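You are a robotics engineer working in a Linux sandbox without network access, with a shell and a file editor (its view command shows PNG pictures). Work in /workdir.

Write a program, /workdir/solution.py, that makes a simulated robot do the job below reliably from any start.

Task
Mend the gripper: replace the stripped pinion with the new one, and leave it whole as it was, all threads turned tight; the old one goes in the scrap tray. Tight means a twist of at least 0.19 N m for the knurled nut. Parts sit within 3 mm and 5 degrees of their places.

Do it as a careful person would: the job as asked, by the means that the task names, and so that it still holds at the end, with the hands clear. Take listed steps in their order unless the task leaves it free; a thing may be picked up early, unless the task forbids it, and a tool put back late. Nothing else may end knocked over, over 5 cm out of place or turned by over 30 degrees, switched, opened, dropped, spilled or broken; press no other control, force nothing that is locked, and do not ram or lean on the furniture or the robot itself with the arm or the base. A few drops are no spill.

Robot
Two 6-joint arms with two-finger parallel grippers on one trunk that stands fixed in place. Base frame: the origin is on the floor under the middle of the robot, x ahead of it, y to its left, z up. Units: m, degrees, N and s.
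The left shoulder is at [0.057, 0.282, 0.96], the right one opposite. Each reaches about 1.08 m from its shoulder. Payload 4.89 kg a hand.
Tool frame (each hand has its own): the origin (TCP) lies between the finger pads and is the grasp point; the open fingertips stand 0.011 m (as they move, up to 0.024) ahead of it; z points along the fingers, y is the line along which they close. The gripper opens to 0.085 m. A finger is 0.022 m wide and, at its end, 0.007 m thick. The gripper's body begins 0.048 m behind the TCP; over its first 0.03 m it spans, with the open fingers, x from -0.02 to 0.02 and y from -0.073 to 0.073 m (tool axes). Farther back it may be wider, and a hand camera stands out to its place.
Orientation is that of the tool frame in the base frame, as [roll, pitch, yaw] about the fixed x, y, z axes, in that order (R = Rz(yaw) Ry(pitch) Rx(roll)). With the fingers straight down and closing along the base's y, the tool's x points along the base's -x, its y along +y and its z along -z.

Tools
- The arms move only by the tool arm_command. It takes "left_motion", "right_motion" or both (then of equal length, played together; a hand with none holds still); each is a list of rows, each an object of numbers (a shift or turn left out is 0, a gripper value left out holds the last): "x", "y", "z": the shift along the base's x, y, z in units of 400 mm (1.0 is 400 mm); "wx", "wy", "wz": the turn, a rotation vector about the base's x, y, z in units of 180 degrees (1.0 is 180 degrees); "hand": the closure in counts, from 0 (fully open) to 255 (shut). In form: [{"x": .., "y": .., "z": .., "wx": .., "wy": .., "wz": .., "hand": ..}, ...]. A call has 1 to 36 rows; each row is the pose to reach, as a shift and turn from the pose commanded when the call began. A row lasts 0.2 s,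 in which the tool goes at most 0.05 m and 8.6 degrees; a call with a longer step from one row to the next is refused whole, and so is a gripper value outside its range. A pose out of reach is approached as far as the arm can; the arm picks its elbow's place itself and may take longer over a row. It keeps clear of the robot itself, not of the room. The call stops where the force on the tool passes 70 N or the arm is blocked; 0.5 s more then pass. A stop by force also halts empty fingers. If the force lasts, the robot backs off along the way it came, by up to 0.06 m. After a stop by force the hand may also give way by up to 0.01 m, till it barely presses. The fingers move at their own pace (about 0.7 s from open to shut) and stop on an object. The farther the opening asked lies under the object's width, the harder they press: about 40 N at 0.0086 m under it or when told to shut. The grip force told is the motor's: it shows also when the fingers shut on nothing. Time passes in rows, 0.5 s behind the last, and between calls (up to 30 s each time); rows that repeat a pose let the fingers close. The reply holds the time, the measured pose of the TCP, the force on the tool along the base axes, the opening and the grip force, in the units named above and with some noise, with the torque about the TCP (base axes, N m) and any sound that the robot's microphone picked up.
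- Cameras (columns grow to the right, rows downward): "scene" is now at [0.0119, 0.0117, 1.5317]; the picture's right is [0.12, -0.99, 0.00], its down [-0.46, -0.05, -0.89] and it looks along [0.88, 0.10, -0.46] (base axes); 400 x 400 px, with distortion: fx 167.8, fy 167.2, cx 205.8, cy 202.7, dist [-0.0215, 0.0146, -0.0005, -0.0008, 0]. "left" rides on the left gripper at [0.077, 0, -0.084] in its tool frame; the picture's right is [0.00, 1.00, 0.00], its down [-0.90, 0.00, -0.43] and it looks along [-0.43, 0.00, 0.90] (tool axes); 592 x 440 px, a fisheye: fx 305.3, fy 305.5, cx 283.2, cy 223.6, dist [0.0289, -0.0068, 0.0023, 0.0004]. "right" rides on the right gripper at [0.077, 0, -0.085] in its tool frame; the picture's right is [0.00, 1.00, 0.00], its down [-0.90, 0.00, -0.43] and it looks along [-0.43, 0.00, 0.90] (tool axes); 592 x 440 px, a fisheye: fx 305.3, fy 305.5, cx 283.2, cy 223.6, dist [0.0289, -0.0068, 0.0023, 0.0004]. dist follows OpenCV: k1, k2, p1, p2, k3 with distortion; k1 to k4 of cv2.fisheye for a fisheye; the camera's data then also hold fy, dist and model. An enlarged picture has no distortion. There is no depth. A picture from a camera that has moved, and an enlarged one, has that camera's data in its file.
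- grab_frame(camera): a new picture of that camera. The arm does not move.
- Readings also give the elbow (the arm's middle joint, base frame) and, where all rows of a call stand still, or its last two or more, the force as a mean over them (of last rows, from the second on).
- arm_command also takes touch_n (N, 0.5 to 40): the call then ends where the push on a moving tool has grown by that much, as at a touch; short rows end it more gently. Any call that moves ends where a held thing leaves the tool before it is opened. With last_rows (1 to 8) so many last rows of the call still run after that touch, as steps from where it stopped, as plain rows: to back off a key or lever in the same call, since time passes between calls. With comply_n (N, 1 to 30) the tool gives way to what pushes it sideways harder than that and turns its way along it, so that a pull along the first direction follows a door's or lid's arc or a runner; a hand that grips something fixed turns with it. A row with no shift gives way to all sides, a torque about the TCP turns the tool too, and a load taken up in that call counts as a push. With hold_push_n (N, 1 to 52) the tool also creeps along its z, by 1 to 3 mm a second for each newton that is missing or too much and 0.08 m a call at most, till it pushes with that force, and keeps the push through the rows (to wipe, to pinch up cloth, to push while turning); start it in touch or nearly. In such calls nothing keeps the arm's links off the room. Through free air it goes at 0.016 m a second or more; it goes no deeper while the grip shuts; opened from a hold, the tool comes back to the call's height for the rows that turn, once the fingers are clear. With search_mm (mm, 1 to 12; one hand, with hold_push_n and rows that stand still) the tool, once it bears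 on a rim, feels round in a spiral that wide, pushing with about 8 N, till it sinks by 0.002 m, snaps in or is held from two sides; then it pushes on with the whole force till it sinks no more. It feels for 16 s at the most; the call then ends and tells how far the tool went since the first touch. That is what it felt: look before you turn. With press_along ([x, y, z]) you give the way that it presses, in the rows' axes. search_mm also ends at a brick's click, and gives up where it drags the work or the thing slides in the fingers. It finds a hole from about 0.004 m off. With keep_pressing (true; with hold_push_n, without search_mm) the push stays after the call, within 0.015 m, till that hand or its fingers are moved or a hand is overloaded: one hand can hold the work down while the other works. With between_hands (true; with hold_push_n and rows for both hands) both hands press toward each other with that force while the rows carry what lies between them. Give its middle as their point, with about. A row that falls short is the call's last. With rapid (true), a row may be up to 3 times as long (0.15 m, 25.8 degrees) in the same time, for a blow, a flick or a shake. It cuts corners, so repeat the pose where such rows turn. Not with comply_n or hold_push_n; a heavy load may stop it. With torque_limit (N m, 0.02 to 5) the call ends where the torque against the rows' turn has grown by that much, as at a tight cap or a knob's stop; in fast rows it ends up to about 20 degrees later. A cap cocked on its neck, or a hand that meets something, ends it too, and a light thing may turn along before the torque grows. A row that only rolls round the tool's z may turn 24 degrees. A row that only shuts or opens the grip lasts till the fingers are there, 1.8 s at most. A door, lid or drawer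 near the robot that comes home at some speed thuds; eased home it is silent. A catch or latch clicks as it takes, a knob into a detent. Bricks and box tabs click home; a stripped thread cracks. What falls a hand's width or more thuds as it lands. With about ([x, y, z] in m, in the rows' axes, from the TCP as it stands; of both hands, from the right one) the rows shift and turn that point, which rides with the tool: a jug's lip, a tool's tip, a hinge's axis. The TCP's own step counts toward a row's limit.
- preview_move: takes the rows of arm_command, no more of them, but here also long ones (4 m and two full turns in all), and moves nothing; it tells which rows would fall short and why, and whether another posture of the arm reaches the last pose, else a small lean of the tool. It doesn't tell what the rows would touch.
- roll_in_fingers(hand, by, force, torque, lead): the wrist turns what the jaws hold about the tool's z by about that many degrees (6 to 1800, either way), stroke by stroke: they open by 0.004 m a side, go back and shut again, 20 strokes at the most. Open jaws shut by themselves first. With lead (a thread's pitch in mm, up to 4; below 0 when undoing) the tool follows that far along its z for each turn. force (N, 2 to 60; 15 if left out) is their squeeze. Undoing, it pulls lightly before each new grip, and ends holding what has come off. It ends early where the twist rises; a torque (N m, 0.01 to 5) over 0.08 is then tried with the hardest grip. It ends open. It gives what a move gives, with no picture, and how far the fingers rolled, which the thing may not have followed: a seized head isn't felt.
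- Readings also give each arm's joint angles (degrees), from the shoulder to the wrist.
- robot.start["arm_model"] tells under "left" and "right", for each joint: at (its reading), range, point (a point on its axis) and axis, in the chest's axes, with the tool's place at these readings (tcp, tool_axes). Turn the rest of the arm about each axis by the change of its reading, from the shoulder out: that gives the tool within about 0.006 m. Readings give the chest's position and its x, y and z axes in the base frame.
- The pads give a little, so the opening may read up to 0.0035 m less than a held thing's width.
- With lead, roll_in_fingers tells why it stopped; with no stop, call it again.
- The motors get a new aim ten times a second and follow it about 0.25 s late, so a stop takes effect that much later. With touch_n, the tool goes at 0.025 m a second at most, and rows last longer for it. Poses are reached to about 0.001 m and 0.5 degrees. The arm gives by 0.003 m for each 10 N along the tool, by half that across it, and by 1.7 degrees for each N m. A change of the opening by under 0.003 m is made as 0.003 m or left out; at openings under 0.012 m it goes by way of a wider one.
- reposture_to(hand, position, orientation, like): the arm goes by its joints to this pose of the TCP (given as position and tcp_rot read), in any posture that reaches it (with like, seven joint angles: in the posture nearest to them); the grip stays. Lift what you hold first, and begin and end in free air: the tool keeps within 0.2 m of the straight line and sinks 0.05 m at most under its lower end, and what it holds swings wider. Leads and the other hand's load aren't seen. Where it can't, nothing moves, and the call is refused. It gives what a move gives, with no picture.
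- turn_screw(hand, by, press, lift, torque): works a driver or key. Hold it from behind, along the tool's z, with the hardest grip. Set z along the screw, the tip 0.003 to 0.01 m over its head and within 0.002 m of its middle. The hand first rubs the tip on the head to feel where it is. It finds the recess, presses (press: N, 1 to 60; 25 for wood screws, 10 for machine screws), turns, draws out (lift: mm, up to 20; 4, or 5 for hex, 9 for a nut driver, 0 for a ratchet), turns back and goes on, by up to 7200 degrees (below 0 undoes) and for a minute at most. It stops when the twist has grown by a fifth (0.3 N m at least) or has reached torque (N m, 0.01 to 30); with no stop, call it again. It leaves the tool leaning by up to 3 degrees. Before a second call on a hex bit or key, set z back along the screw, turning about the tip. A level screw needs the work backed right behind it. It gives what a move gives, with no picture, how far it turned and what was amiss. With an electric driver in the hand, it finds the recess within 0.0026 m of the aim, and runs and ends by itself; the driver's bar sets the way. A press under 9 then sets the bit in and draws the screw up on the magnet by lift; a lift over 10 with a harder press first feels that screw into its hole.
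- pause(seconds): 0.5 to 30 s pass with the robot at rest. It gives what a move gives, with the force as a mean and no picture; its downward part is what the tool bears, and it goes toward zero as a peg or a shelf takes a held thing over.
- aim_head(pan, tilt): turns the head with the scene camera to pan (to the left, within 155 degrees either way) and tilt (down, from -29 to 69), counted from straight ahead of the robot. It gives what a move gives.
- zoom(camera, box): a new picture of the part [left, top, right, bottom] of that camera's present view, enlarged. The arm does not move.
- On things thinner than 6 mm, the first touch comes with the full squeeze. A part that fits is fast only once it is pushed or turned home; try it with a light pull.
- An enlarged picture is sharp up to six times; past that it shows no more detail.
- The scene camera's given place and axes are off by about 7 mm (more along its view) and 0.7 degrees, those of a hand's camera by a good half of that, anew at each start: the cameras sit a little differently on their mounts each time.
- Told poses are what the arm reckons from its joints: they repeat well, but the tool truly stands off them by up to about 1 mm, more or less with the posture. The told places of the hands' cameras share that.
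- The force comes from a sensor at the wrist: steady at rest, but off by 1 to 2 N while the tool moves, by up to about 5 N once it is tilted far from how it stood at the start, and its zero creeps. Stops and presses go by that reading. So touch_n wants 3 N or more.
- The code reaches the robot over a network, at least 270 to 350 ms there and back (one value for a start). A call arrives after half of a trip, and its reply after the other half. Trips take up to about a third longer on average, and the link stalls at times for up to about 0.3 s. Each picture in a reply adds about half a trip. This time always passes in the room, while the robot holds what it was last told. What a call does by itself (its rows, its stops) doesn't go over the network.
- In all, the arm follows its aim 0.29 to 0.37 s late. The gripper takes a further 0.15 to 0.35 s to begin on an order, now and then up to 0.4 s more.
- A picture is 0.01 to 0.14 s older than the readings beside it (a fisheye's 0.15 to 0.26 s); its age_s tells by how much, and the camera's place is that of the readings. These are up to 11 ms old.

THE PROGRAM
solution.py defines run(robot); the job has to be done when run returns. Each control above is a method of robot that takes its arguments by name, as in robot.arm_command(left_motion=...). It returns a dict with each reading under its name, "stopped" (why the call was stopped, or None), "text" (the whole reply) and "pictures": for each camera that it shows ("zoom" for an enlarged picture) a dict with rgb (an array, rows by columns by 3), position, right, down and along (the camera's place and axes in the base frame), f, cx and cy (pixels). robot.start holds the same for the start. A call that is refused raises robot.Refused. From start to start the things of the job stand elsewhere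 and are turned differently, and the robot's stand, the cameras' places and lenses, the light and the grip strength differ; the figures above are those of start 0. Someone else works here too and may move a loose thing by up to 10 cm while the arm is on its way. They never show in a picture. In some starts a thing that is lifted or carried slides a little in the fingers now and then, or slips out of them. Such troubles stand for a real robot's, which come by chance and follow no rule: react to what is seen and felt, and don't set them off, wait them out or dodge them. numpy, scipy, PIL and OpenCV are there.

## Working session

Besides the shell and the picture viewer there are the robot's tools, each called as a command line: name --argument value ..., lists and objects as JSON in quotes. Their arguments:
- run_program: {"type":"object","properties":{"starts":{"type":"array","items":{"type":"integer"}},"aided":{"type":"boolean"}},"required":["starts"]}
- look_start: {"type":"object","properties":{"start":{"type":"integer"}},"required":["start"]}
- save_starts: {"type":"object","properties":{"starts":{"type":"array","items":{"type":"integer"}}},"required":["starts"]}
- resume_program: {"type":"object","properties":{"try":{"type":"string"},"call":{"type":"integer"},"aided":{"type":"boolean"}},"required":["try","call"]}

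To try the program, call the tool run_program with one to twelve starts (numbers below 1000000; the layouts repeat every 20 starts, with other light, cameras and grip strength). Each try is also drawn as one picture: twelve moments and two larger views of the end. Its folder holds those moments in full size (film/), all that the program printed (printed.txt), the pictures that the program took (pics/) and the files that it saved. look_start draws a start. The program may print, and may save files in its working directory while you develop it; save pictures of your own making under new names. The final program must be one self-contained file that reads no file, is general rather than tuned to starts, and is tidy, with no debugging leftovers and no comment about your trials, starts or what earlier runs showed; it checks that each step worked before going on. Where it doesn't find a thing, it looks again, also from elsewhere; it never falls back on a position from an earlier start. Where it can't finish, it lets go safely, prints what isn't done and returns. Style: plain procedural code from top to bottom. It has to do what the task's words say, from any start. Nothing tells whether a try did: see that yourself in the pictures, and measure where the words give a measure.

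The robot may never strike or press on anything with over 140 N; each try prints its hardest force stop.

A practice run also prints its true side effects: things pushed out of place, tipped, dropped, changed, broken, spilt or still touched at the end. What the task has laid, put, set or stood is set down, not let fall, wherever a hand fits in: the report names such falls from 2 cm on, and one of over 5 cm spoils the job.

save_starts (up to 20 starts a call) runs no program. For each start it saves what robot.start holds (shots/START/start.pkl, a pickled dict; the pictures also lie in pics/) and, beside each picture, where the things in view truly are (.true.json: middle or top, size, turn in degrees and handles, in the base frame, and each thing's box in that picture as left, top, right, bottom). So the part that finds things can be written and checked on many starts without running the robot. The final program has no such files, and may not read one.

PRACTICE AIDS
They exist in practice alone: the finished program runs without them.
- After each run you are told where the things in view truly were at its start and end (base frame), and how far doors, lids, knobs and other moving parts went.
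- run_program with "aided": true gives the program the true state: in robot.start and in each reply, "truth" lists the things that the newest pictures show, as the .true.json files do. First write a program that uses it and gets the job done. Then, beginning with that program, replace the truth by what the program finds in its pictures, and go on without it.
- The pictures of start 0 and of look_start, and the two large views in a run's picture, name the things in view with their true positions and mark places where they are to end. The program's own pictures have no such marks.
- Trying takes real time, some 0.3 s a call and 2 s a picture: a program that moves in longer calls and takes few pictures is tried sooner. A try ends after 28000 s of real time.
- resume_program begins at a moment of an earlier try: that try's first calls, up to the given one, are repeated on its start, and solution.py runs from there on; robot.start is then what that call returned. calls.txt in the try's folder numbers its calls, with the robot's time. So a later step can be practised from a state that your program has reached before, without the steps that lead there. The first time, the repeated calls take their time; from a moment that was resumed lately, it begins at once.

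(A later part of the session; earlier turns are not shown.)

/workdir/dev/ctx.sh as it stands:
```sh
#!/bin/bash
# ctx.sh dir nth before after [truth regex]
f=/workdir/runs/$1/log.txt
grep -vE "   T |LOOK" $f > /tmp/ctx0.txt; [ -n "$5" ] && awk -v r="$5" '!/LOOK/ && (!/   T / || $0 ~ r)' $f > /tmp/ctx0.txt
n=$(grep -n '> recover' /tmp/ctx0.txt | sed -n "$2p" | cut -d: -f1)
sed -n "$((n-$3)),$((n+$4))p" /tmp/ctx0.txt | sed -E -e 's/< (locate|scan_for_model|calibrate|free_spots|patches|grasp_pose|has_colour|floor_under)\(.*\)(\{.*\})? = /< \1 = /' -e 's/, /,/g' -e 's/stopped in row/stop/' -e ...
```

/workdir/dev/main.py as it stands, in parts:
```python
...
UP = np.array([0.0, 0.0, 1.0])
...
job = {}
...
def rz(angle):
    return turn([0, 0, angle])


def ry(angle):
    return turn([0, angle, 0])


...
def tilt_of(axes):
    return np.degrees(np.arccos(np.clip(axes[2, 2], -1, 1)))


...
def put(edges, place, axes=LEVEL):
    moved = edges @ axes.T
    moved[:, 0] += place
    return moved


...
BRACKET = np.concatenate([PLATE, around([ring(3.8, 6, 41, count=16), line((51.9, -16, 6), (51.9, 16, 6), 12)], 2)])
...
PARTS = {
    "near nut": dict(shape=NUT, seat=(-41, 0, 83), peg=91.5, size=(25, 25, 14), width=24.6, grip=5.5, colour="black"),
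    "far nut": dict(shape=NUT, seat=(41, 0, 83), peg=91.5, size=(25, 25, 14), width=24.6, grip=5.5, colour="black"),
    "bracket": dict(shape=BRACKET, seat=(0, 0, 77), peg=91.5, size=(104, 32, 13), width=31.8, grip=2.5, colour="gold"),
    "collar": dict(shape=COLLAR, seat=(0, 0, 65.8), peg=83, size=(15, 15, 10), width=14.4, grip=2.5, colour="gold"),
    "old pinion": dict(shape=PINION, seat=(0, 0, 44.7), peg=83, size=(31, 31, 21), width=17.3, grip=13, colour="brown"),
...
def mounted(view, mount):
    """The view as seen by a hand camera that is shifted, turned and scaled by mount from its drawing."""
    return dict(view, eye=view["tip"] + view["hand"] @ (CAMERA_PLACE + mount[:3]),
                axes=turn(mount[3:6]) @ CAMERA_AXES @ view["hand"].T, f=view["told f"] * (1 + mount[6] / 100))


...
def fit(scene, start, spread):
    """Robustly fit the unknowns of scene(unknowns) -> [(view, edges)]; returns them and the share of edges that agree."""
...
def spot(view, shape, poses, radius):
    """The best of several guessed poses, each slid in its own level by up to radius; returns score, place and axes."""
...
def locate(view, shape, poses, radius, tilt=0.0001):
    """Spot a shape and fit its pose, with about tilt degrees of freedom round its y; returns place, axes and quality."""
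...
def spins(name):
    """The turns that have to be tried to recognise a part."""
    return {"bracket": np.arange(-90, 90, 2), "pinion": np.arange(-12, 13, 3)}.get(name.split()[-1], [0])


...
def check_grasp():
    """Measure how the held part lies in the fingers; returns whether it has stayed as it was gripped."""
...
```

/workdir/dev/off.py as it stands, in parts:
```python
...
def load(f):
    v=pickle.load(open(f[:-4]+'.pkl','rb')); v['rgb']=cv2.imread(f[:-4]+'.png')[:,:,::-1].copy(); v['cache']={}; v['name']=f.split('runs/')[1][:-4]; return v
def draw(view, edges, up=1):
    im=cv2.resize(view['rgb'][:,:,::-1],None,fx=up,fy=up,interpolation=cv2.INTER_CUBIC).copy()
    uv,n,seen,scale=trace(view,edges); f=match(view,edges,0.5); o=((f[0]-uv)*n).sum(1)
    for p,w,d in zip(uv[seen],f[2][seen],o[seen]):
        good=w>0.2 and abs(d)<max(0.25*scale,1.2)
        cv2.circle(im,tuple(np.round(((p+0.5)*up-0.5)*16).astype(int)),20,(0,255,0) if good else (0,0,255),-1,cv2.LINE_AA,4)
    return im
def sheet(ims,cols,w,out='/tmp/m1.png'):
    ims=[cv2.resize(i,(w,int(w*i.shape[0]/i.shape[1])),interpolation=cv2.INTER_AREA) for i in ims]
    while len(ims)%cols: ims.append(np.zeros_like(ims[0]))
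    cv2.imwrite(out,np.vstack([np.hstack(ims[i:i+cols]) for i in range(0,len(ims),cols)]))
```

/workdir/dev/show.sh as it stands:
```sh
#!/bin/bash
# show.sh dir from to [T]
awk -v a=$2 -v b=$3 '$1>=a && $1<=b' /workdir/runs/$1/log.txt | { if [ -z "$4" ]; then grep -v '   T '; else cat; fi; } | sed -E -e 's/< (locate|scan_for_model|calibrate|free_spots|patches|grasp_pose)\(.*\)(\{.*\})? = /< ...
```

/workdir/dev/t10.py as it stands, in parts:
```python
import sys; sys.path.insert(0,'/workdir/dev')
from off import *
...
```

```bash
cd /workdir; grep -n "T rack" runs/029_start42/log.txt | awk '{k=$5$6$7" "$9" "$11; if($9<0){if(k!=a)print; a=k}else{if(k!=b)print; b=k}}' | head -30; echo; W=130 dev/show.sh 029_start42 505 600 | grep -E "probe\(|mesh|onto_peg =|check_grasp|locate|LOOK" | grep -v "\. " | head -40
```

```text
4:   5.2    T rack jaw [734, 60, 817] yaw -90.0 tilt 1
5:   5.2    T rack jaw [720, 40, 817] yaw 90.0 tilt 1
15:  12.8     T rack jaw [734, 60, 817] yaw -90.0 tilt 1
16:  12.8     T rack jaw [720, 40, 817] yaw 90.0 tilt 1
26:  15.3     T rack jaw [734, 60, 817] yaw -90.0 tilt 1
27:  15.3     T rack jaw [720, 40, 817] yaw 90.0 tilt 1
36:  19.9     T rack jaw [734, 60, 817] yaw -90.0 tilt 1
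37:  19.9     T rack jaw [720, 40, 817] yaw 90.0 tilt 1
48:  24.5     T rack jaw [734, 60, 817] yaw -90.0 tilt 1
49:  24.5     T rack jaw [720, 40, 817] yaw 90.0 tilt 1
59:  28.2     T rack jaw [734, 60, 817] yaw -90.0 tilt 1
60:  28.2     T rack jaw [720, 40, 817] yaw 90.0 tilt 1
80:  44.1     T rack jaw [734, 60, 817] yaw -90.0 tilt 1
81:  44.1     T rack jaw [720, 40, 817] yaw 90.0 tilt 1
96:  47.9       T rack jaw [734, 60, 817] yaw -90.0 tilt 1
97:  47.9       T rack jaw [720, 40, 817] yaw 90.0 tilt 1
144: 146.7      T rack jaw [734, 60, 817] yaw -90.0 tilt 1
145: 146.7      T rack jaw [720, 40, 817] yaw 90.0 tilt 1
165: 163.6       T rack jaw [734, 60, 817] yaw -90.0 tilt 1
166: 163.6       T rack jaw [720, 40, 817] yaw 90.0 tilt 1
214: 260.0      T rack jaw [734, 61, 817] yaw -90.0 tilt 1
215: 260.0      T rack jaw [720, 40, 817] yaw 90.0 tilt 1
235: 276.6       T rack jaw [734, 61, 817] yaw -90.0 tilt 1
236: 276.6       T rack jaw [720, 40, 817] yaw 90.0 tilt 1
253: 289.1      T rack jaw [734, 61, 817] yaw -90.0 tilt 1
254: 289.1      T rack jaw [720, 40, 817] yaw 90.0 tilt 1
275: 308.0       T rack jaw [734, 61, 817] yaw -90.0 tilt 1
276: 308.0       T rack jaw [720, 40, 817] yaw 90.0 tilt 1
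294: 322.5      T rack jaw [734, 61, 817] yaw -90.0 tilt 1
295: 322.5      T rack jaw [720, 40, 817] yaw 90.0 tilt 1

 509.6 LOOK v029_park
 530.5 LOOK v030_inspect
 530.5 < locate = ([632.15,-103.57,739.9],R(-0.8,0.0),0.78)
 542.2 LOOK v031_view_model
 542.2 < locate = ([727.41,50.69,739.9],R(-0.3,0.0),0.834)
 542.2 > check_grasp()
 542.2 LOOK v032_check_grasp
 542.2 < locate = ([728.22,50.5,861.7],R(-90.4,1.0),0.778)
 542.2 < check_grasp = True
 549.5 < probe([727.27,50.5,819.4],R(-103.1,0.0)) = -0.0998
 549.5 < onto_peg = [727.27,50.5,784.55]
 549.5 > mesh_with_racks([727.27,50.5,784.55],R(-103.1,0.0))
 554.8 < probe([727.27,50.5,791.4],R(-103.1,0.0)) = 3.59e-05
 554.8 < mesh_with_racks = R(-103.1,0.0)
 557.9 < probe([727.27,50.5,783.1],R(-103.1,0.0)) = 1.5
 562.6 LOOK v033_view_model
 562.6 < locate = ([727.42,50.4,739.9],R(-0.2,0.0),0.786)
 562.6 LOOK v034_seen_on_peg
 562.6 < locate = ([727.58,50.84,784.6],R(0.0,0.0),0.85)
 572.1 LOOK v035_inspect
 572.1 < locate = ([634.23,112.86,739.9],R(-0.7,0.0),1)
 583.8 LOOK v036_view_model
 583.8 < locate = ([727.24,50.59,739.9],R(-0.3,0.0),0.787)
 583.8 > check_grasp()
 583.8 LOOK v037_check_grasp
 583.8 < locate = ([727.55,51.23,872.7],R(-90.1,0.4),0.92)
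 583.8 < check_grasp = True
 591.0 < probe([727.2,50.43,819.4],R(-90.3,0.0)) = -0.3
 591.0 < onto_peg = [727.2,50.43,805.6]
 594.6 < probe([727.2,50.43,804.2],R(-90.3,0.0)) = 1.1
 599.1 LOOK v038_view_model
 599.1 < locate = ([727.23,50.54,739.9],R(-0.3,0.0),0.819)
 599.1 LOOK v039_seen_on_peg
 599.1 < locate = ([727.35,51.46,807.2],R(0.7,0.0),0.959)
```

```bash
cd /workdir; for r in runs/013_* runs/015_* runs/029_*; do echo -n "$r: "; awk '/> mesh_with_racks/{m=1;s=""} m&&/< probe/{s=s" "$NF} /(<|!) mesh_with_racks/{m=0; printf "[%s ]", s}' $r/log.txt; echo; done
```

```text
runs/013_start1: [ 0.2 ]
runs/013_start17: [ 0.356 ]
runs/013_start3: [ 1.5 ]
runs/013_start7: [ -0.4 ]
runs/015_start102: [ 0.8 ]
runs/015_start104: [ 3.6 3.3 3.5 3.5 0.4 ]
runs/015_start105: [ 3.1 3.3 3.2 3.2 3.2 3 3 -0.3 ]
runs/015_start106: [ 3.6 3.6 3.8 3.9 3.8 3.9 3.9 -0.1 ]
runs/015_start108: [ 0.3 ]
runs/015_start109: [ 0.2 ]
runs/015_start110: [ -0.4 ]
runs/015_start111: [ 0.3 ]
runs/015_start112: [ 0.3 ]
runs/015_start115: [ 1 ]
runs/015_start116: [ 3.4 3.6 0.3 ]
runs/015_start118: [ 0.201 ]
runs/029_start104: [ 3.4 3.4 3.3 3.3 3.2 3.3 3.5 3.3 0.301 ]
runs/029_start40: [ -0.0205 ]
runs/029_start42: [ 3.3 3.3 3.2 3.3 3.1 3.2 3.4 3.2 3 3.3 2.5 2.5 2.5 ][ 3.59e-05 ]
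runs/029_start45: [ 0.2 ]
runs/029_start46: [ -0.2 ]
runs/029_start52: [ 3.5 3.6 3.6 3.6 3.6 3.5 3.6 3.4 0.2 ]
runs/029_start53: [ -0.399 ]
runs/029_start54: [ 3.43 3.33 3.43 3.63 3.72 3.43 3.23 3.53 0.52 ]
runs/029_start55: [ 0.5 ]
runs/029_start56: [ 3.5 3.7 0.5 ]
runs/029_start57: [ 3.31 3.41 2.91 3.32 3.11 3.22 3.21 3 -0.606 ]
runs/029_start59: [ 3 2.8 3 3.1 3.2 3.2 3 0.2 ]
```

```bash
cd /workdir; cat dev/mkstate.py dev/restore.py; head -c 900 dev/state110.py; echo; cat dev/x2.py | head -60; awk '$0~/ 4[34][0-9]\./' runs/029_start42/calls.txt | head -12; head -3 runs/029_start42/calls.txt
```

```text
import pickle,base64,zlib,sys
v=pickle.load(open(sys.argv[1],'rb'))
b=base64.b64encode(zlib.compress(pickle.dumps({'job':v['job']}))).decode()
open('/workdir/dev/'+sys.argv[2],'w').write("\nimport base64 as _b64, zlib as _zl\nSTATE=_pk.loads(_zl.decompress(_b64.b64decode(%r)))\n"%b)
print({k:x for k,x in v['job'].items() if k in('held','fitted','side')}, list(v['job']['loose']))

def restore(robot, pkl):
    v = _pk.load(open(pkl, 'rb')) if isinstance(pkl, str) else pkl
    job.clear(); job.update(blocked=[], width=24.6, least=22.1); job.update(v['job'])
    class _RB:
        start = dict(robot.start, pictures=_START_PICS)
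        def __getattr__(self, n): return getattr(robot, n)
    job.update(robot=_RB(), reply=robot.start)
    use_hand(job['side'])
_START_PICS = {k: dict(rgb=np.zeros((440, 592, 3), np.uint8), cx=283.2, cy=223.6, f=305.3) for k in ('left', 'right')}
def truth_now(point=None):
    r = job['robot'].zoom(camera=job['hand'], box=[150, 100, 450, 400]) if point is None else job['robot'].grab_frame(camera=point)
    return r.get('truth') or []
def nut_truth(name):
    s = seat_of(name)[0]
    ts = [t for t in truth_now() if 'nut' in t['name'] and np.hypot(1000 * t['centre'][0] - s[0], 1000 * t['centre'][1] - s[1]) < 10]
    return ts[0]['yaw'] if ts else None

import base64 as _b64, zlib as _zl
STATE=_pk.loads(_zl.decompress(_b64.b64decode('eJxrYJn6mo0BDGqn9DBn5SdNqZ2i0cNakpiUkzqlRyyvNLegUi8+Ob8oVS+3NKckM7GoKLFySg9bcXJiTmLRlMlTeljBaoB0SkllQSpIhCnNYkpnR/uUoCka3sw9jDZT/Pz8vP4DAZjwZiiZkuTM8XaP5t80uXaHKW1AdT0sGak5KVP8elhz8vOLU8Fu4MhLTSxSyCstmZLB0sMTX5SanJ9XXFJUmlwCtCODvYc9LwXimMlTvBlapzgzJk2BWMnozdw6JYMT1RkZvJiO6HSWKJO5M9P4ZJtDU+yNjepV4Qfk2pP/gF0FlM4Qz5AEmZwhDTfXm7ltSoZip7MH36ZtR//8f2+fNIe14ci+GHsGKIDy98PkocINaDQUfLAH2dM2pYc9DeZVTDtbwTZK3Dy9hC3raJuDwiL/E/LyLgcCuG/9JsalF67UGH8GuoSZU3PahXk5cJdC+fth8sS6NKkoMTk7FZ9Ldzkd+O9j0u5wy16wuYch+cD568eIcmlKn885UJjFvlYVKJiBCFMofz9MnkiXsiXn54CSKG6HWthyOAffbHOoYenT/x2m4CA1jZGoyK++DAmySU+WTUcOUih/P0yeSIdy5eekKBRk5mXm5+FxrNGu6fliNZ0Ol3efr7uUnOAAzj92hB2r0sv8+M39J/ahsaHrfji82L9zii3H9CM8+6B8e5j8tzOXjk4VF9hnlqNpVTxF1O7C+ejNv57s3Ivq2NIetrTMkpLUlCn9wExbnJmSOgWcn4AZODEvBVgIFGWmZ5QAS5KSzAI8nkmxeTspsq3TwajjbeHi8gSHHWy3m/3ed

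_TN = {'near nut': 'knurled nut', 'far nut': 'knurled nut', 'collar': 'brass collar', 'bracket': 'shaft bracket', 'old pinion': 'stripped pinion', 'new pinion': 'new pinion'}
def throw(name, where, height, yaw, tilt):
    if job['held'] != name: pick_up(name)
    hand = job['model'][1] @ rz(yaw * job['side']) @ ry(tilt)
    p = on_model([where[0], where[1] * job['side'], 0])
    travel(at_height(p, max(height, CLEAR)), hand)
    move(at_height(p, height), hand, step=20, touch_n=8)
    let_go(); set_fingers(60); job['loose'][name] = at_height(p, 130), LEVEL
    rise()
def trial(name, *a):
    try:
        if name not in job['loose'] and name not in job['fitted'] and job['held'] != name: find(name)
        _log('THROW', name, a); throw(name, *a)
    except Mishap as e:
        print(name, 'throw failed', e); recover(); return
    for k in range(3):
        try:
            find(name); print(name, a, 'ok at', job['reply']['clock']); return
        except Mishap as e:
            print(name, a, e); recover()
    job['loose'].pop(name, None); job['fitted'].discard(name)
def run(robot):
    restore(robot, STATE)
    try:
        for t in TRIALS: trial(*t)
    except Exception:
        _log(_tb.format_exc()); print(_tb.format_exc()[-900:])
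_sf = set_fingers
def set_fingers(width, hold=0):
    dbg = _sy._getframe(1).f_code.co_name == 'set_down' and tilt_of(job['axes']) > 15
    if dbg: look(job['tip'], 30)
    _sf(width, hold)
    if dbg: look(job['tip'], 30)
178 430.6 s arm_command
179 434.1 s arm_command
180 434.4 s zoom
181 434.9 s zoom
182 436.5 s arm_command
183 438.3 s arm_command
184 439.4 s arm_command
185 441.4 s arm_command
186 443.6 s arm_command
187 444.7 s arm_command
188 446.7 s arm_command
189 447.9 s arm_command
1 2.2 s arm_command
2 5.2 s arm_command
3 6.6 s aim_head
```

```bash
cd /workdir; W=150 dev/ctx.sh 029_start56 1 32 3 'bracket|collar'; echo -----;  W=150 dev/ctx.sh 029_start56 2 12 3 'bracket'; echo -----;  W=150 dev/ctx.sh 029_start56 3 14 22 'nut'
```

```text
 529.8 . straddle 12 [606.7,100.4,764.2] e [1.2,0.0,-0.3] R(-90.0,0.3) j6 -123 F [-0.6,0.1,0.6] Tz 0.01 w 42.8 g 0.0 
 532.0 . straddle 6 [606.6,100.5,742.9] e [1.1,0.1,0.4] R(-90.0,0.3) j6 -123 F [0.0,0.4,0.3] Tz 0.0 w 42.8 g 0.2 
 534.0 . squeeze 2 [606.4,100.4,743.0] e [1.0,0.1,0.5] R(-90.0,0.4) j6 -123 F [-0.12,0.31,0.51] Tz 0.0 w 31.9 g 34.3 
 535.9 . rise 5 [606.3,100.0,875.1] e [0.8,-0.3,0.1] R(-90.0,0.2) j6 -123 F [-0.7,-0.3,-0.4] Tz 0.02 w 31.9 g 33.9 
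 535.9 > fit_part(bracket)
 535.9 > view_model((0,0,77),0,R(-0.0,0.0))
 539.5 . travel 13 [728.0,0.9,875.5] e [1.2,0.1,0.5] R(-0.3,0.2) j6 -23 F [-0.6,0.6,-0.2] Tz -0.01 w 31.9 g 33.0 
 539.5 T shaft bracket [729,1,876] yaw 90.0 tilt 0
 539.5 < locate = ([726.73,0.54,740.0],R(-0.0,0.0),0.988)
 539.5 > check_grasp()
 539.5 T shaft bracket [729,1,876] yaw 90.0 tilt 0
 539.5 < locate = ([726.21,0.88,872.99],R(-179.9,1.6),0.461)
 539.5 < check_grasp = True
 539.5 > onto_peg(bracket,R(180.0,0.0))
 542.0 . onto_peg 2 [728.9,1.0,844.1] e [1.3,0.5,0.1] R(-0.3,0.2) j6 -23 F [-0.1,-0.4,0.2] Tz 0.0 w 31.9 g 33.1 
 543.8 . onto_peg 4 [728.4,1.3,836.6] e [0.8,0.8,-0.4] R(-0.3,0.2) j6 -23 F [-0.6,0.4,-0.1] Tz 0.01 w 31.9 g 33.2 
 545.1 . onto_peg 1 [728.4,0.2,836.5] e [1.1,0.1,0.5] R(-0.3,0.2) j6 -23 F [-0.4,0.5,-0.2] Tz 0.01 w 31.9 g 33.2 
 547.1 . probe 5 [728.5,0.4,836.2] e [1.3,0.3,5.7] R(-0.3,0.3) j6 -23 F [-2.51,-0.75,10.06] Tz 0.01 w 31.9 g 33.1 
 547.1 < probe([726.35,0.16,828.0],R(180.0,0.0)) = 5.7
 548.2 . onto_peg 1 [727.8,0.5,836.6] e [0.5,0.3,0.6] R(-0.3,0.2) j6 -23 F [-0.2,0.1,0.9] Tz 0.0 w 31.9 g 33.6 
 549.4 . onto_peg 1 [729.1,0.4,836.3] e [0.5,0.3,0.3] R(-0.3,0.2) j6 -23 F [-0.5,0.1,0.4] Tz 0.0 w 31.9 g 33.3 
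 551.4 . probe 5 [729.3,0.4,836.3] e [0.8,0.3,5.8] R(-0.3,0.3) j6 -23 F [-2.24,-0.79,9.9] Tz 0.0 w 31.9 g 33.3 
 551.4 < probe([727.65,0.15,828.0],R(180.0,0.0)) = 5.8
 552.6 . onto_peg 1 [729.3,0.4,836.3] e [0.7,0.3,0.3] R(-0.3,0.2) j6 -23 F [0.0,0.2,0.9] Tz 0.01 w 31.9 g 33.2 
 553.8 . onto_peg 1 [727.3,0.6,836.1] e [1.3,0.5,0.1] R(-0.3,0.2) j6 -23 F [-0.1,0.3,-0.1] Tz 0.01 w 31.9 g 32.9 
 555.8 . probe 5 [727.0,0.6,830.1] e [1.0,0.5,-0.4] R(-0.3,0.2) j6 -23 F [-0.69,0.2,-0.02] Tz 0.01 w 31.9 g 33.2 
 555.8 < probe([725.05,0.16,828.0],R(180.0,0.0)) = -0.4
 555.8 < onto_peg = [725.05,0.16,817.2]
 557.3 . fit_part 3 [727.0,0.9,823.4] e [1.0,0.7,1.9] R(-0.3,0.2) j6 -23 F [-0.5,0.0,3.2] Tz 0.01 w 31.9 g 32.5 
 559.1 . probe 4 [727.0,0.9,823.4] e [1.0,0.7,5.4] R(-0.3,0.2) j6 -23 F [-2.26,-0.94,10.88] Tz 0.03 w 31.9 g 33.5 
 559.1 < probe([725.05,0.16,815.5],R(180.0,0.0)) = 5.4
 559.1 ! fit_part the bracket doesn't go home
 559.1 > recover()
 561.1 . lift 5 [726.3,0.5,837.1] e [0.3,0.4,0.1] R(-0.3,0.2) j6 -23 F [-0.3,0.4,-0.4] Tz 0.0 w 31.9 g 33.5 
 562.5 . rise 2 [726.7,0.5,875.1] e [0.7,0.3,0.1] R(-0.3,0.2) j6 -23 F [-0.2,0.3,-0.9] Tz -0.02 w 31.9 g 32.6 
 562.5 > park(bracket)
-----
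 592.3 . squeeze 2 [605.7,102.6,742.5] e [-0.4,-0.4,-0.0] R(89.7,0.2) j6 56 F [-0.43,0.42,0.52] Tz 0.01 w 31.9 g 33.4 
 594.9 . rise 5 [605.7,102.6,874.9] e [-0.5,-0.5,-0.1] R(89.7,0.3) j6 56 F [-0.4,0.2,-0.5] Tz -0.01 w 31.9 g 40.5 
 594.9 > fit_part(bracket)
 594.9 > view_model((0,0,77),0,R(-0.0,0.0))
 598.5 . travel 13 [726.1,0.8,874.7] e [-0.6,0.2,-0.3] R(0.3,0.3) j6 -22 F [-0.3,0.7,-0.3] Tz 0.02 w 31.9 g 40.5 
 598.5 T shaft bracket [727,0,875] yaw 90.0 tilt 1
 598.5 < locate = ([726.85,0.78,740.0],R(-0.0,0.0),0.987)
 598.5 > check_grasp()
 598.5 T shaft bracket [727,0,875] yaw 90.0 tilt 1
 598.5 < locate = ([722.91,0.37,872.21],R(-179.8,1.7),0.416)
 598.5 < check_grasp = False
 598.5 ! fit_part the bracket has shifted in the fingers
 598.5 > recover()
 601.0 . lift 2 [726.1,0.7,882.6] e [-0.7,0.1,-0.4] R(0.4,0.4) j6 -22 F [-0.4,0.5,-0.4] Tz 0.01 w 31.9 g 40.4 
 601.0 > park(bracket)
 602.6 . travel 3 [666.6,50.3,875.0] e [-0.3,-0.5,0.0] R(0.4,0.3) j6 -27 F [-0.2,0.1,-0.2] Tz 0.02 w 31.9 g 41.0 
-----
 671.7 T knurled nut [629,-43,747] yaw 86.0 tilt 0
 671.7 T knurled nut [628,9,747] yaw 102.0 tilt 0
 671.7 < floor_under = 0
 671.7 < locate = ([628.37,10.01,740.0],R(0.3,0.0),0.899)
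 671.7 < has_colour = True
 671.7 < inspect = True
 671.7 > pick_up(far nut)
 671.7 < usable(far nut,(([628.37,10.01,745.5],R(-0.0,0.0)),([628.37,10.01,745.5],R(-15.0,0.0)),([628.37,10.01,745.5],R(15.0,0.0)),([628.37,10.01,745.
 671.7 > straddle(far nut,(([628.37,10.01,745.5],R(-0.0,0.0)),([628.37,10.01,745.5],R(-30.0,0.0)),([628.37,10.01,745.5],R(30.0,0.0)),([633.37,10.01,74
 674.0 . straddle 2 [629.0,10.0,767.8] e [0.6,0.0,0.3] R(-0.0,0.1) j6 -26 F [-0.3,0.0,0.4] Tz 0.02 w 35.2 g 0.0 
 676.2 . straddle 6 [628.6,10.0,745.6] e [0.2,0.0,0.1] R(-0.0,0.1) j6 -26 F [-0.6,0.2,0.4] Tz 0.02 w 35.2 g 0.1 
 678.0 . squeeze 2 [628.7,10.0,745.7] e [0.3,0.0,0.2] R(-0.0,0.1) j6 -26 F [-0.35,0.32,0.64] Tz 0.02 w 19.2 g 0.1 
 678.0 ! straddle the fingers missed the far nut
 678.0 ! pick_up the fingers missed the far nut
 678.0 > recover()
 679.6 . recover 1 [628.7,10.0,745.7] e [0.3,0.0,0.2] R(-0.0,0.1) j6 -26 F [-0.34,0.27,0.6] Tz 0.03 w 30.4 g 0.1 
 681.5 . rise 5 [628.8,10.0,875.6] e [0.4,0.0,0.6] R(0.0,0.1) j6 -26 F [-0.2,0.4,-0.1] Tz 0.0 w 30.4 g 0.1 
 681.5 > find(far nut)
 681.5 > inspect(far nut,[628.37,10.01,740.0],R(0.3,0.0))
 681.5 < usable(far nut,(([628.37,10.01,745.5],R(-0.0,0.0)),([628.37,10.01,745.5],R(-15.0,0.0)),([628.37,10.01,745.5],R(15.0,0.0)),([628.37,10.01,745.
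 683.4 . travel 2 [628.9,10.1,875.3] e [0.5,0.1,0.3] R(-0.0,0.1) j6 -26 F [-0.25,0.23,-0.12] Tz 0.02 w 35.2 g 0.2 
 688.2 . inspect 10 [628.2,9.9,785.4] e [-0.2,-0.1,-0.1] R(-0.0,0.1) j6 -26 F [-0.5,0.2,0.5] Tz 0.03 w 35.2 g 0.1 
 688.2 T knurled nut [629,-43,747] yaw 86.0 tilt 0
 688.2 T knurled nut [622,109,747] yaw 104.0 tilt 0
 688.2 < floor_under = 0
 688.2 < locate = ([647.33,20.33,740.0],R(0.3,0.0),0.0746)
 688.2 < inspect = False
 688.2 > search(far nut)
 690.3 . rise 3 [628.7,10.1,875.3] e [0.3,0.1,0.3] R(0.0,0.1) j6 -26 F [-0.5,0.2,-0.5] Tz 0.01 w 35.2 g 0.0 
 692.5 . travel 6 [656.9,-120.0,969.5] e [0.1,-0.4,-0.5] R(-0.0,0.1) j6 -15 F [0.0,0.3,0.0] Tz 0.01 w 35.2 g 0.0 
 692.5 T knurled nut [629,-43,747] yaw 86.0 tilt 0
 692.5 T knurled nut [622,109,747] yaw 104.0 tilt 0
 695.0 . travel 5 [657.1,0.8,969.8] e [0.3,0.4,-0.2] R(-0.0,0.1) j6 -25 F [-0.2,-0.1,0.1] Tz 0.03 w 35.2 g 0.1 
 695.0 T knurled nut [629,-43,747] yaw 86.0 tilt 0
 695.0 T knurled nut [622,109,747] yaw 104.0 tilt 0
 697.4 . travel 4 [657.2,120.6,969.7] e [0.4,0.1,-0.3] R(0.0,0.1) j6 -33 F [-0.4,-0.1,0.3] Tz 0.03 w 35.2 g 0.0 
 697.4 T knurled nut [629,-43,747] yaw 86.0 tilt 0
```

```bash
cd /workdir; for r in runs/013_* runs/015_* runs/029_*; do echo -n "$r: "; awk '/> (fit_part|screw_on)/{n=$0; sub(/.*\(/,"",n)} /> check_grasp/{m=1} m&&/< locate/{q=$NF; sub(/.*,/,"",q); printf "%s%s  ", substr(n,1,4), q; m=0}' $r/log.txt; echo; done; ls runs/029_start56 | grep check; cat dev/off.py
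```

```text
runs/013_start1: new 0.685)  coll0.893)  brac0.697)  far 0.817)  near0.845)  
runs/013_start17: new 0.748)  coll0.88)  brac0.612)  far 0.845)  near0.859)  
runs/013_start3: new 0.708)  coll0.933)  brac0.736)  far 0.901)  near0.829)  
runs/013_start7: new 0.72)  coll0.88)  brac0.646)  far 0.873)  near0.873)  
runs/015_start102: new 0.784)  coll0.88)  brac0.5)  brac0.742)  far 0.746)  near0.831)  
runs/015_start104: new 0.731)  coll0.907)  
runs/015_start105: new 0.757)  coll0.907)  brac0.685)  far 0.857)  near0.9)  
runs/015_start106: new 0.824)  coll0.88)  brac0.708)  far 0.887)  near0.859)  
runs/015_start108: new 0.741)  coll0.933)  brac0.775)  far 0.871)  near0.814)  
runs/015_start109: new 0.729)  coll0.907)  brac0.702)  far 0.845)  near0.859)  
runs/015_start110: new 0.841)  coll0.933)  brac0.742)  far 0.887)  near0.944)  
runs/015_start111: new 0.741)  coll0.853)  brac0.77)  far 0.887)  near0.845)  
runs/015_start112: new 0.776)  coll0.88)  brac0.657)  far 0.857)  near0.845)  
runs/015_start115: new 0.699)  coll0.92)  brac0.528)  far 0.887)  near0.901)  
runs/015_start116: new 0.794)  coll0.88)  brac0.713)  far 0.873)  near0.944)  
runs/015_start118: new 0.778)  coll0.933)  brac0.702)  far 0.857)  near0.803)  
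runs/029_start104: new 0.812)  coll0.84)  brac0.657)  far 0.831)  near0.789)  
runs/029_start40: new 0.703)  coll0.92)  brac0.567)  far 0.817)  near0.873)  
runs/029_start42: new 0.83)  new 0.778)  coll0.92)  brac0.742)  far 0.859)  near0.873)  
runs/029_start45: new 0.794)  coll0.947)  brac0.713)  far 0.9)  near0.829)  
runs/029_start46: new 0.795)  coll0.92)  brac0.669)  far 0.859)  near0.817)  
runs/029_start52: new 0.817)  coll0.88)  brac0.646)  far 0.901)  near0.859)  
runs/029_start53: new 0.792)  coll0.893)  brac0.674)  far 0.887)  near0.817)  
runs/029_start54: new 0.711)  coll0.92)  brac0.607)  far 0.901)  near0.831)  
runs/029_start55: new 0.853)  coll0.92)  brac0.708)  far 0.871)  near0.786)  
runs/029_start56: new 0.734)  coll0.92)  brac0.461)  brac0.416)  brac0.669)  far 0.845)  near0.873)  
runs/029_start57: new 0.728)  coll0.92)  brac0.691)  far 0.873)  near0.817)  
runs/029_start59: new 0.717)  coll0.893)  brac0.713)  far 0.859)  near0.803)  
v028_check_grasp.pkl
v028_check_grasp.png
v033_check_grasp.pkl
v033_check_grasp.png
v038_check_grasp.pkl
v038_check_grasp.png
v042_check_grasp.pkl
v042_check_grasp.png
v046_check_grasp.pkl
v046_check_grasp.png
v059_check_grasp.pkl
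v059_check_grasp.png
v062_check_grasp.pkl
v062_check_grasp.png
import glob, pickle, sys, os
D=os.path.dirname(os.path.abspath(__file__))
for _f in sorted(glob.glob(D+'/src/[1-9]*.py')): exec(compile(open(_f).read(),_f,'exec'))
GS={0:(877,50),1:(777,50),7:(827,-50),13:(877,-100)}
def old(f):
    p=pickle.load(open(f[:-4]+'.pkl','rb')); rgb=cv2.imread(f[:-4]+'.png')[:,:,::-1].copy()
    t,R=p['tool']; s=int(f.split('start')[1].split('/')[0])
    v={'rgb':rgb,'told f':p['f'],'centre':np.array([p['cx'],p['cy']]),'tip':t*1000+23.6*R[:,2],'hand':R@FLIP,'width':p['width']*1000,'load':(0,0),'cache':{},'truth':p['truth'],'name':f.split('runs/')[1][:-4],'G':np.array([*GS[s],740.]),'s':s}
    return mounted(v,np.zeros(7))
def load(f):
    v=pickle.load(open(f[:-4]+'.pkl','rb')); v['rgb']=cv2.imread(f[:-4]+'.png')[:,:,::-1].copy(); v['cache']={}; v['name']=f.split('runs/')[1][:-4]; return v
def draw(view, edges, up=1):
    im=cv2.resize(view['rgb'][:,:,::-1],None,fx=up,fy=up,interpolation=cv2.INTER_CUBIC).copy()
    uv,n,seen,scale=trace(view,edges); f=match(view,edges,0.5); o=((f[0]-uv)*n).sum(1)
    for p,w,d in zip(uv[seen],f[2][seen],o[seen]):
        good=w>0.2 and abs(d)<max(0.25*scale,1.2)
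        cv2.circle(im,tuple(np.round(((p+0.5)*up-0.5)*16).astype(int)),20,(0,255,0) if good else (0,0,255),-1,cv2.LINE_AA,4)
    return im
def sheet(ims,cols,w,out='/tmp/m1.png'):
    ims=[cv2.resize(i,(w,int(w*i.shape[0]/i.shape[1])),interpolation=cv2.INTER_AREA) for i in ims]
    while len(ims)%cols: ims.append(np.zeros_like(ims[0]))
    cv2.imwrite(out,np.vstack([np.hstack(ims[i:i+cols]) for i in range(0,len(ims),cols)]))
```

```bash
cd /workdir; cat > dev/t11.py <<'E'
exec(open('/workdir/dev/off.py').read().replace("os.path.dirname(os.path.abspath(__file__))","'/workdir/dev'"))
ims=[]
for f in ['v038','v042','v046']:
    v=load('/workdir/runs/029_start56/%s_check_grasp.png'%f); job.update(v['job'])
    offset, relative = job["grasp"]
    place, axes = v["tip"] + v["hand"] @ offset, v["hand"] @ relative
    seen, sa, q = locate(v, BRACKET, [(place, axes)], 4, tilt=2)
    print(f, np.round(place,1), np.round(seen,1), q, [t['centre'] for t in v['truth'] if 'bracket' in t['name']], np.round(v['tip'],1))
    ims += [draw(v, put(BRACKET, place, axes)), draw(v, put(BRACKET, seen, sa))]
sheet(ims,2,640)
E
python3 dev/t11.py
```

```text
v038 [728.    0.9 873. ] [ 7.231e+02 -3.000e-01  8.730e+02] 0.2696629213483146 [[0.729, 0.001, 0.876]] [728.    0.9 875.5]
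v042 [7.261e+02 8.000e-01 8.722e+02] [720.9  -1.8 872.2] 0.3539325842696629 [[0.727, 0.0, 0.875]] [7.261e+02 8.000e-01 8.747e+02]
v046 [7.268e+02 5.000e-01 8.721e+02] [722.5  -1.2 872.1] 0.43258426966292135 [[0.727, 0.0, 0.878]] [7.268e+02 5.000e-01 8.746e+02]
```

View /tmp/m1.png

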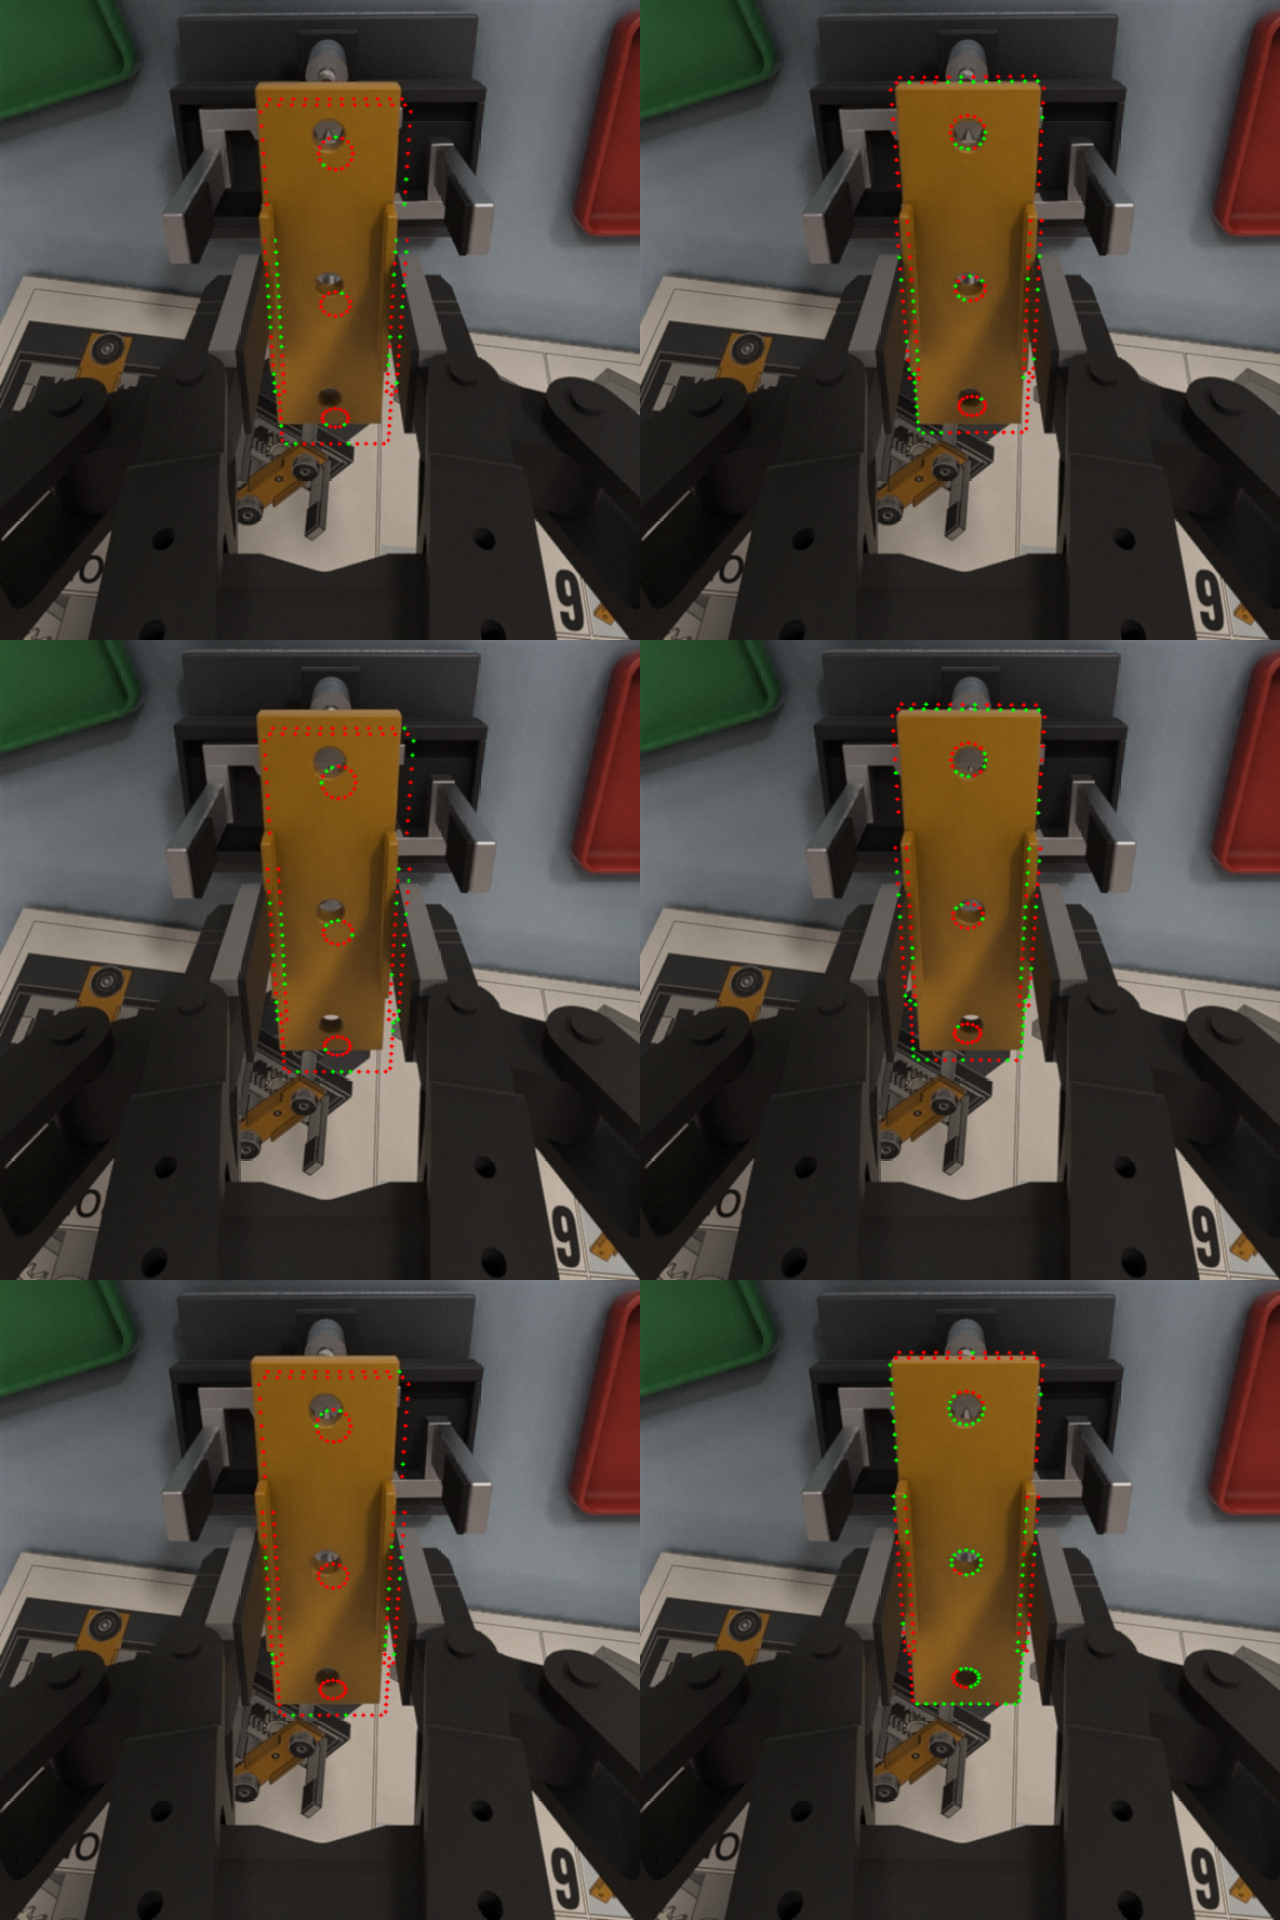

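```bash
cd /workdir; cat > dev/t11.py <<'E'
exec(open('/workdir/dev/off.py').read().replace("os.path.dirname(os.path.abspath(__file__))","'/workdir/dev'"))
TN={'near nut': 'knurled nut', 'far nut': 'knurled nut', 'collar': 'brass collar', 'bracket': 'shaft bracket', 'new pinion': 'new pinion'}
def loc3(view, shape, poses, spread):
    _, place, axes = spot(view, shape, poses, 1.5)
    def pose(x): return place + axes @ x[:3], axes @ ry(x[3]) @ rz(x[4])
    u, q = fit(lambda x: [(view, put(shape, *pose(x)))], np.zeros(5), spread)
    return (*pose(u), q)
for f in sorted(glob.glob('/workdir/runs/01[35]_*/*check_grasp.png')+glob.glob('/workdir/runs/029_*/*check_grasp.png')):
    v=load(f); job.update(v['job']); v=mounted(v,job['mount']); name=job['held']; part=PARTS[name]
    offset, relative = job["grasp"]
    place, axes = v["tip"] + v["hand"] @ offset, v["hand"] @ relative
    ts=[1000*np.array(t['centre']) for t in v['truth'] if t['name']==TN[name]]
    ts=[t for t in ts if np.linalg.norm(t-place)<30]
    tr=(ts[0]-part['size'][2]/2*UP-place)@v['hand'] if ts else np.full(3,np.nan)
    turns = spins(name) if "pinion" in name else [0]
    s0,a0,q0=locate(v, part['shape'], [(place, axes@rz(s)) for s in turns], 4, tilt=2)
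    s1,a1,q1=loc3(v, part['shape'], [(place-d*v['hand'][:,2], axes@rz(s)) for s in turns for d in np.arange(0,7,1.)], [1,1,1,2,1])
    r=lambda a:' '.join('%5.1f'%e for e in a)
    print('%-28s %-10s T %s | old %s q%.2f | new %s q%.2f tilt %.1f'%(v['name'][:-12],name,r(tr),r((s0-place)@v['hand']),q0,r((s1-place)@v['hand']),q1,tilt_of(a1)))
E
OMP_NUM_THREADS=1 python3 dev/t11.py > /tmp/o.txt; for n in bracket; do grep " $n" /tmp/o.txt; done; echo; awk '{for(i=1;i<=NF;i++) if($i=="T") z=$(i+3); if (z<-1.5 && $2!="bracket") print}' /tmp/o.txt;  for n in collar 'new pinion' nut; do echo $n; grep " $n" /tmp/o.txt | sed 's/.* T //; s/[|q]/ /g' | awk '{n++; for(i=1;i<=NF;i++){s[i]+=$i; ss[i]+=$i*$i}} END{for(i=1;i<=NF;i++) if(ss[i]>0) printf "%.2f(%.2f) ", s[i]/n, sqrt(ss[i]/n-(s[i]/n)^2); print n}'; done
```

```text
013_start1/v031              bracket    T   0.2  -0.5   1.0 | old   0.4  -0.0  -0.0 q0.70 | new   0.7   0.0  -0.5 q0.73 tilt 0.7
013_start17/v031             bracket    T   1.0  -0.2  -0.3 | old   0.0  -0.1  -0.0 q0.61 | new   0.5   0.1  -1.1 q0.71 tilt 0.4
013_start3/v031              bracket    T   0.4   0.5   1.1 | old   0.2   0.2   0.0 q0.74 | new   0.3   0.2  -0.2 q0.74 tilt 0.4
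013_start7/v031              bracket    T   0.3  -0.6  -0.2 | old   0.6   0.0  -0.0 q0.65 | new   0.9   0.0  -0.6 q0.70 tilt 0.2
015_start102/v033            bracket    T   0.1  -0.1  -4.1 | old  -1.8   0.4   0.0 q0.50 | new   0.8   0.2  -3.5 q0.73 tilt 0.3
015_start102/v037            bracket    T  -0.1   0.2  -0.1 | old   0.8   0.0   0.0 q0.74 | new   0.8   0.0  -0.1 q0.72 tilt 0.1
015_start105/v033            bracket    T  -0.8   0.0  -0.1 | old  -0.6  -0.1   0.0 q0.69 | new  -0.4  -0.1  -0.4 q0.71 tilt 0.5
015_start106/v033            bracket    T   0.2  -0.5  -0.3 | old   0.1   0.1  -0.0 q0.71 | new   0.3   0.1  -0.5 q0.71 tilt 0.1
015_start108/v034            bracket    T  -0.3   0.2  -0.1 | old   0.2  -0.0  -0.0 q0.78 | new   0.3  -0.0  -0.2 q0.79 tilt 0.3
015_start109/v033            bracket    T   0.1  -0.8   0.9 | old   0.3  -0.2  -0.0 q0.70 | new   0.6  -0.2  -0.8 q0.75 tilt 0.4
015_start110/v033            bracket    T   0.4   0.1   0.1 | old   0.4   0.1   0.0 q0.74 | new   0.6   0.1  -0.4 q0.75 tilt 0.4
015_start111/v034            bracket    T   0.4  -0.1   0.3 | old   0.3  -0.0   0.0 q0.77 | new   0.4  -0.0  -0.1 q0.78 tilt 0.4
015_start112/v040            bracket    T  -0.6  -0.7   0.2 | old  -0.6   0.2  -0.0 q0.66 | new  -0.4   0.2  -0.4 q0.67 tilt 0.1
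015_start115/v033            bracket    T  -0.0   0.0   0.3 | old  -0.4   0.3   0.0 q0.53 | new   0.0   0.4  -1.0 q0.63 tilt 0.3
015_start116/v033            bracket    T   0.6  -0.4  -0.5 | old  -0.2  -0.1  -0.0 q0.71 | new   0.1  -0.2  -0.8 q0.75 tilt 0.3
015_start118/v033            bracket    T  -0.0  -0.4  -0.0 | old  -0.0  -0.1   0.0 q0.70 | new  -0.1  -0.1   0.1 q0.72 tilt 0.0
029_start104/v040            bracket    T  -0.3   0.3  -1.3 | old  -0.1   0.1  -0.0 q0.66 | new   0.0   0.0  -0.3 q0.67 tilt 0.3
029_start40/v046             bracket    T   0.2   0.4  -0.9 | old  -0.8   0.3   0.0 q0.57 | new   0.8   0.3  -1.4 q0.74 tilt 0.3
029_start42/v042             bracket    T  -1.3  -1.1   0.0 | old  -0.7  -0.0   0.0 q0.74 | new  -0.5  -0.0  -0.4 q0.79 tilt 0.2
029_start45/v045             bracket    T  -0.5   0.5   0.1 | old   0.2   0.2  -0.0 q0.71 | new   0.1   0.2   0.1 q0.71 tilt 0.3
029_start46/v038             bracket    T  -1.1   0.2  -0.5 | old  -0.9   0.0   0.0 q0.67 | new  -0.5  -0.1  -1.0 q0.75 tilt 0.3
029_start52/v038             bracket    T  -0.8  -0.5   0.8 | old  -0.7  -0.2   0.0 q0.65 | new  -0.4  -0.1  -0.7 q0.71 tilt 0.3
029_start53/v045             bracket    T  -0.4   0.1   0.6 | old   0.3  -0.2   0.0 q0.67 | new   0.3  -0.2  -0.1 q0.69 tilt 0.2
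029_start54/v038             bracket    T  -2.2  -0.0  -0.5 | old  -1.7   0.2   0.0 q0.61 | new  -1.3   0.3  -0.9 q0.74 tilt 0.0
029_start55/v038             bracket    T  -0.9  -0.9  -0.1 | old  -0.1   0.1   0.0 q0.71 | new  -0.1   0.1   0.0 q0.71 tilt 0.3
029_start56/v038             bracket    T   1.0   0.1  -3.5 | old  -1.8  -0.1   0.0 q0.46 | new   0.8   0.2  -3.6 q0.68 tilt 0.1
029_start56/v042             bracket    T   0.9  -0.8  -3.7 | old  -3.2  -0.4  -0.0 q0.42 | new   0.3   0.2  -4.1 q0.67 tilt 0.6
029_start56/v046             bracket    T   0.2  -0.5  -0.6 | old  -0.0   0.1   0.0 q0.67 | new   0.2   0.1  -0.5 q0.69 tilt 0.2
029_start57/v038             bracket    T  -1.0  -0.3   0.0 | old  -0.6   0.2  -0.0 q0.69 | new  -0.4   0.2  -0.4 q0.70 tilt 0.1
029_start59/v038             bracket    T  -0.4  -0.2  -0.2 | old  -0.4   0.1   0.0 q0.71 | new  -0.1   0.1  -0.5 q0.71 tilt 0.5

collar
-0.45(0.69) 0.02(0.44) 0.31(0.61) 0.16(0.51) 0.09(0.14) 0.90(0.03) -0.10(0.45) 0.10(0.13) 0.35(0.47) 0.91(0.02) 0.62(0.48) 28
new pinion
-0.07(0.75) 0.04(0.47) -0.11(0.60) -0.03(0.52) 0.10(0.24) -0.01(0.04) 0.76(0.05) 1.35(0.49) 0.03(0.17) -1.79(0.56) 0.80(0.04) 1.23(0.38) 29
nut
-0.04(0.61) 0.00(0.53) 0.25(0.61) -0.05(0.63) 0.06(0.13) 0.00(0.02) 0.86(0.04) 0.23(0.55) 0.06(0.14) -0.28(0.52) 0.86(0.04) 1.12(0.67) 54
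```

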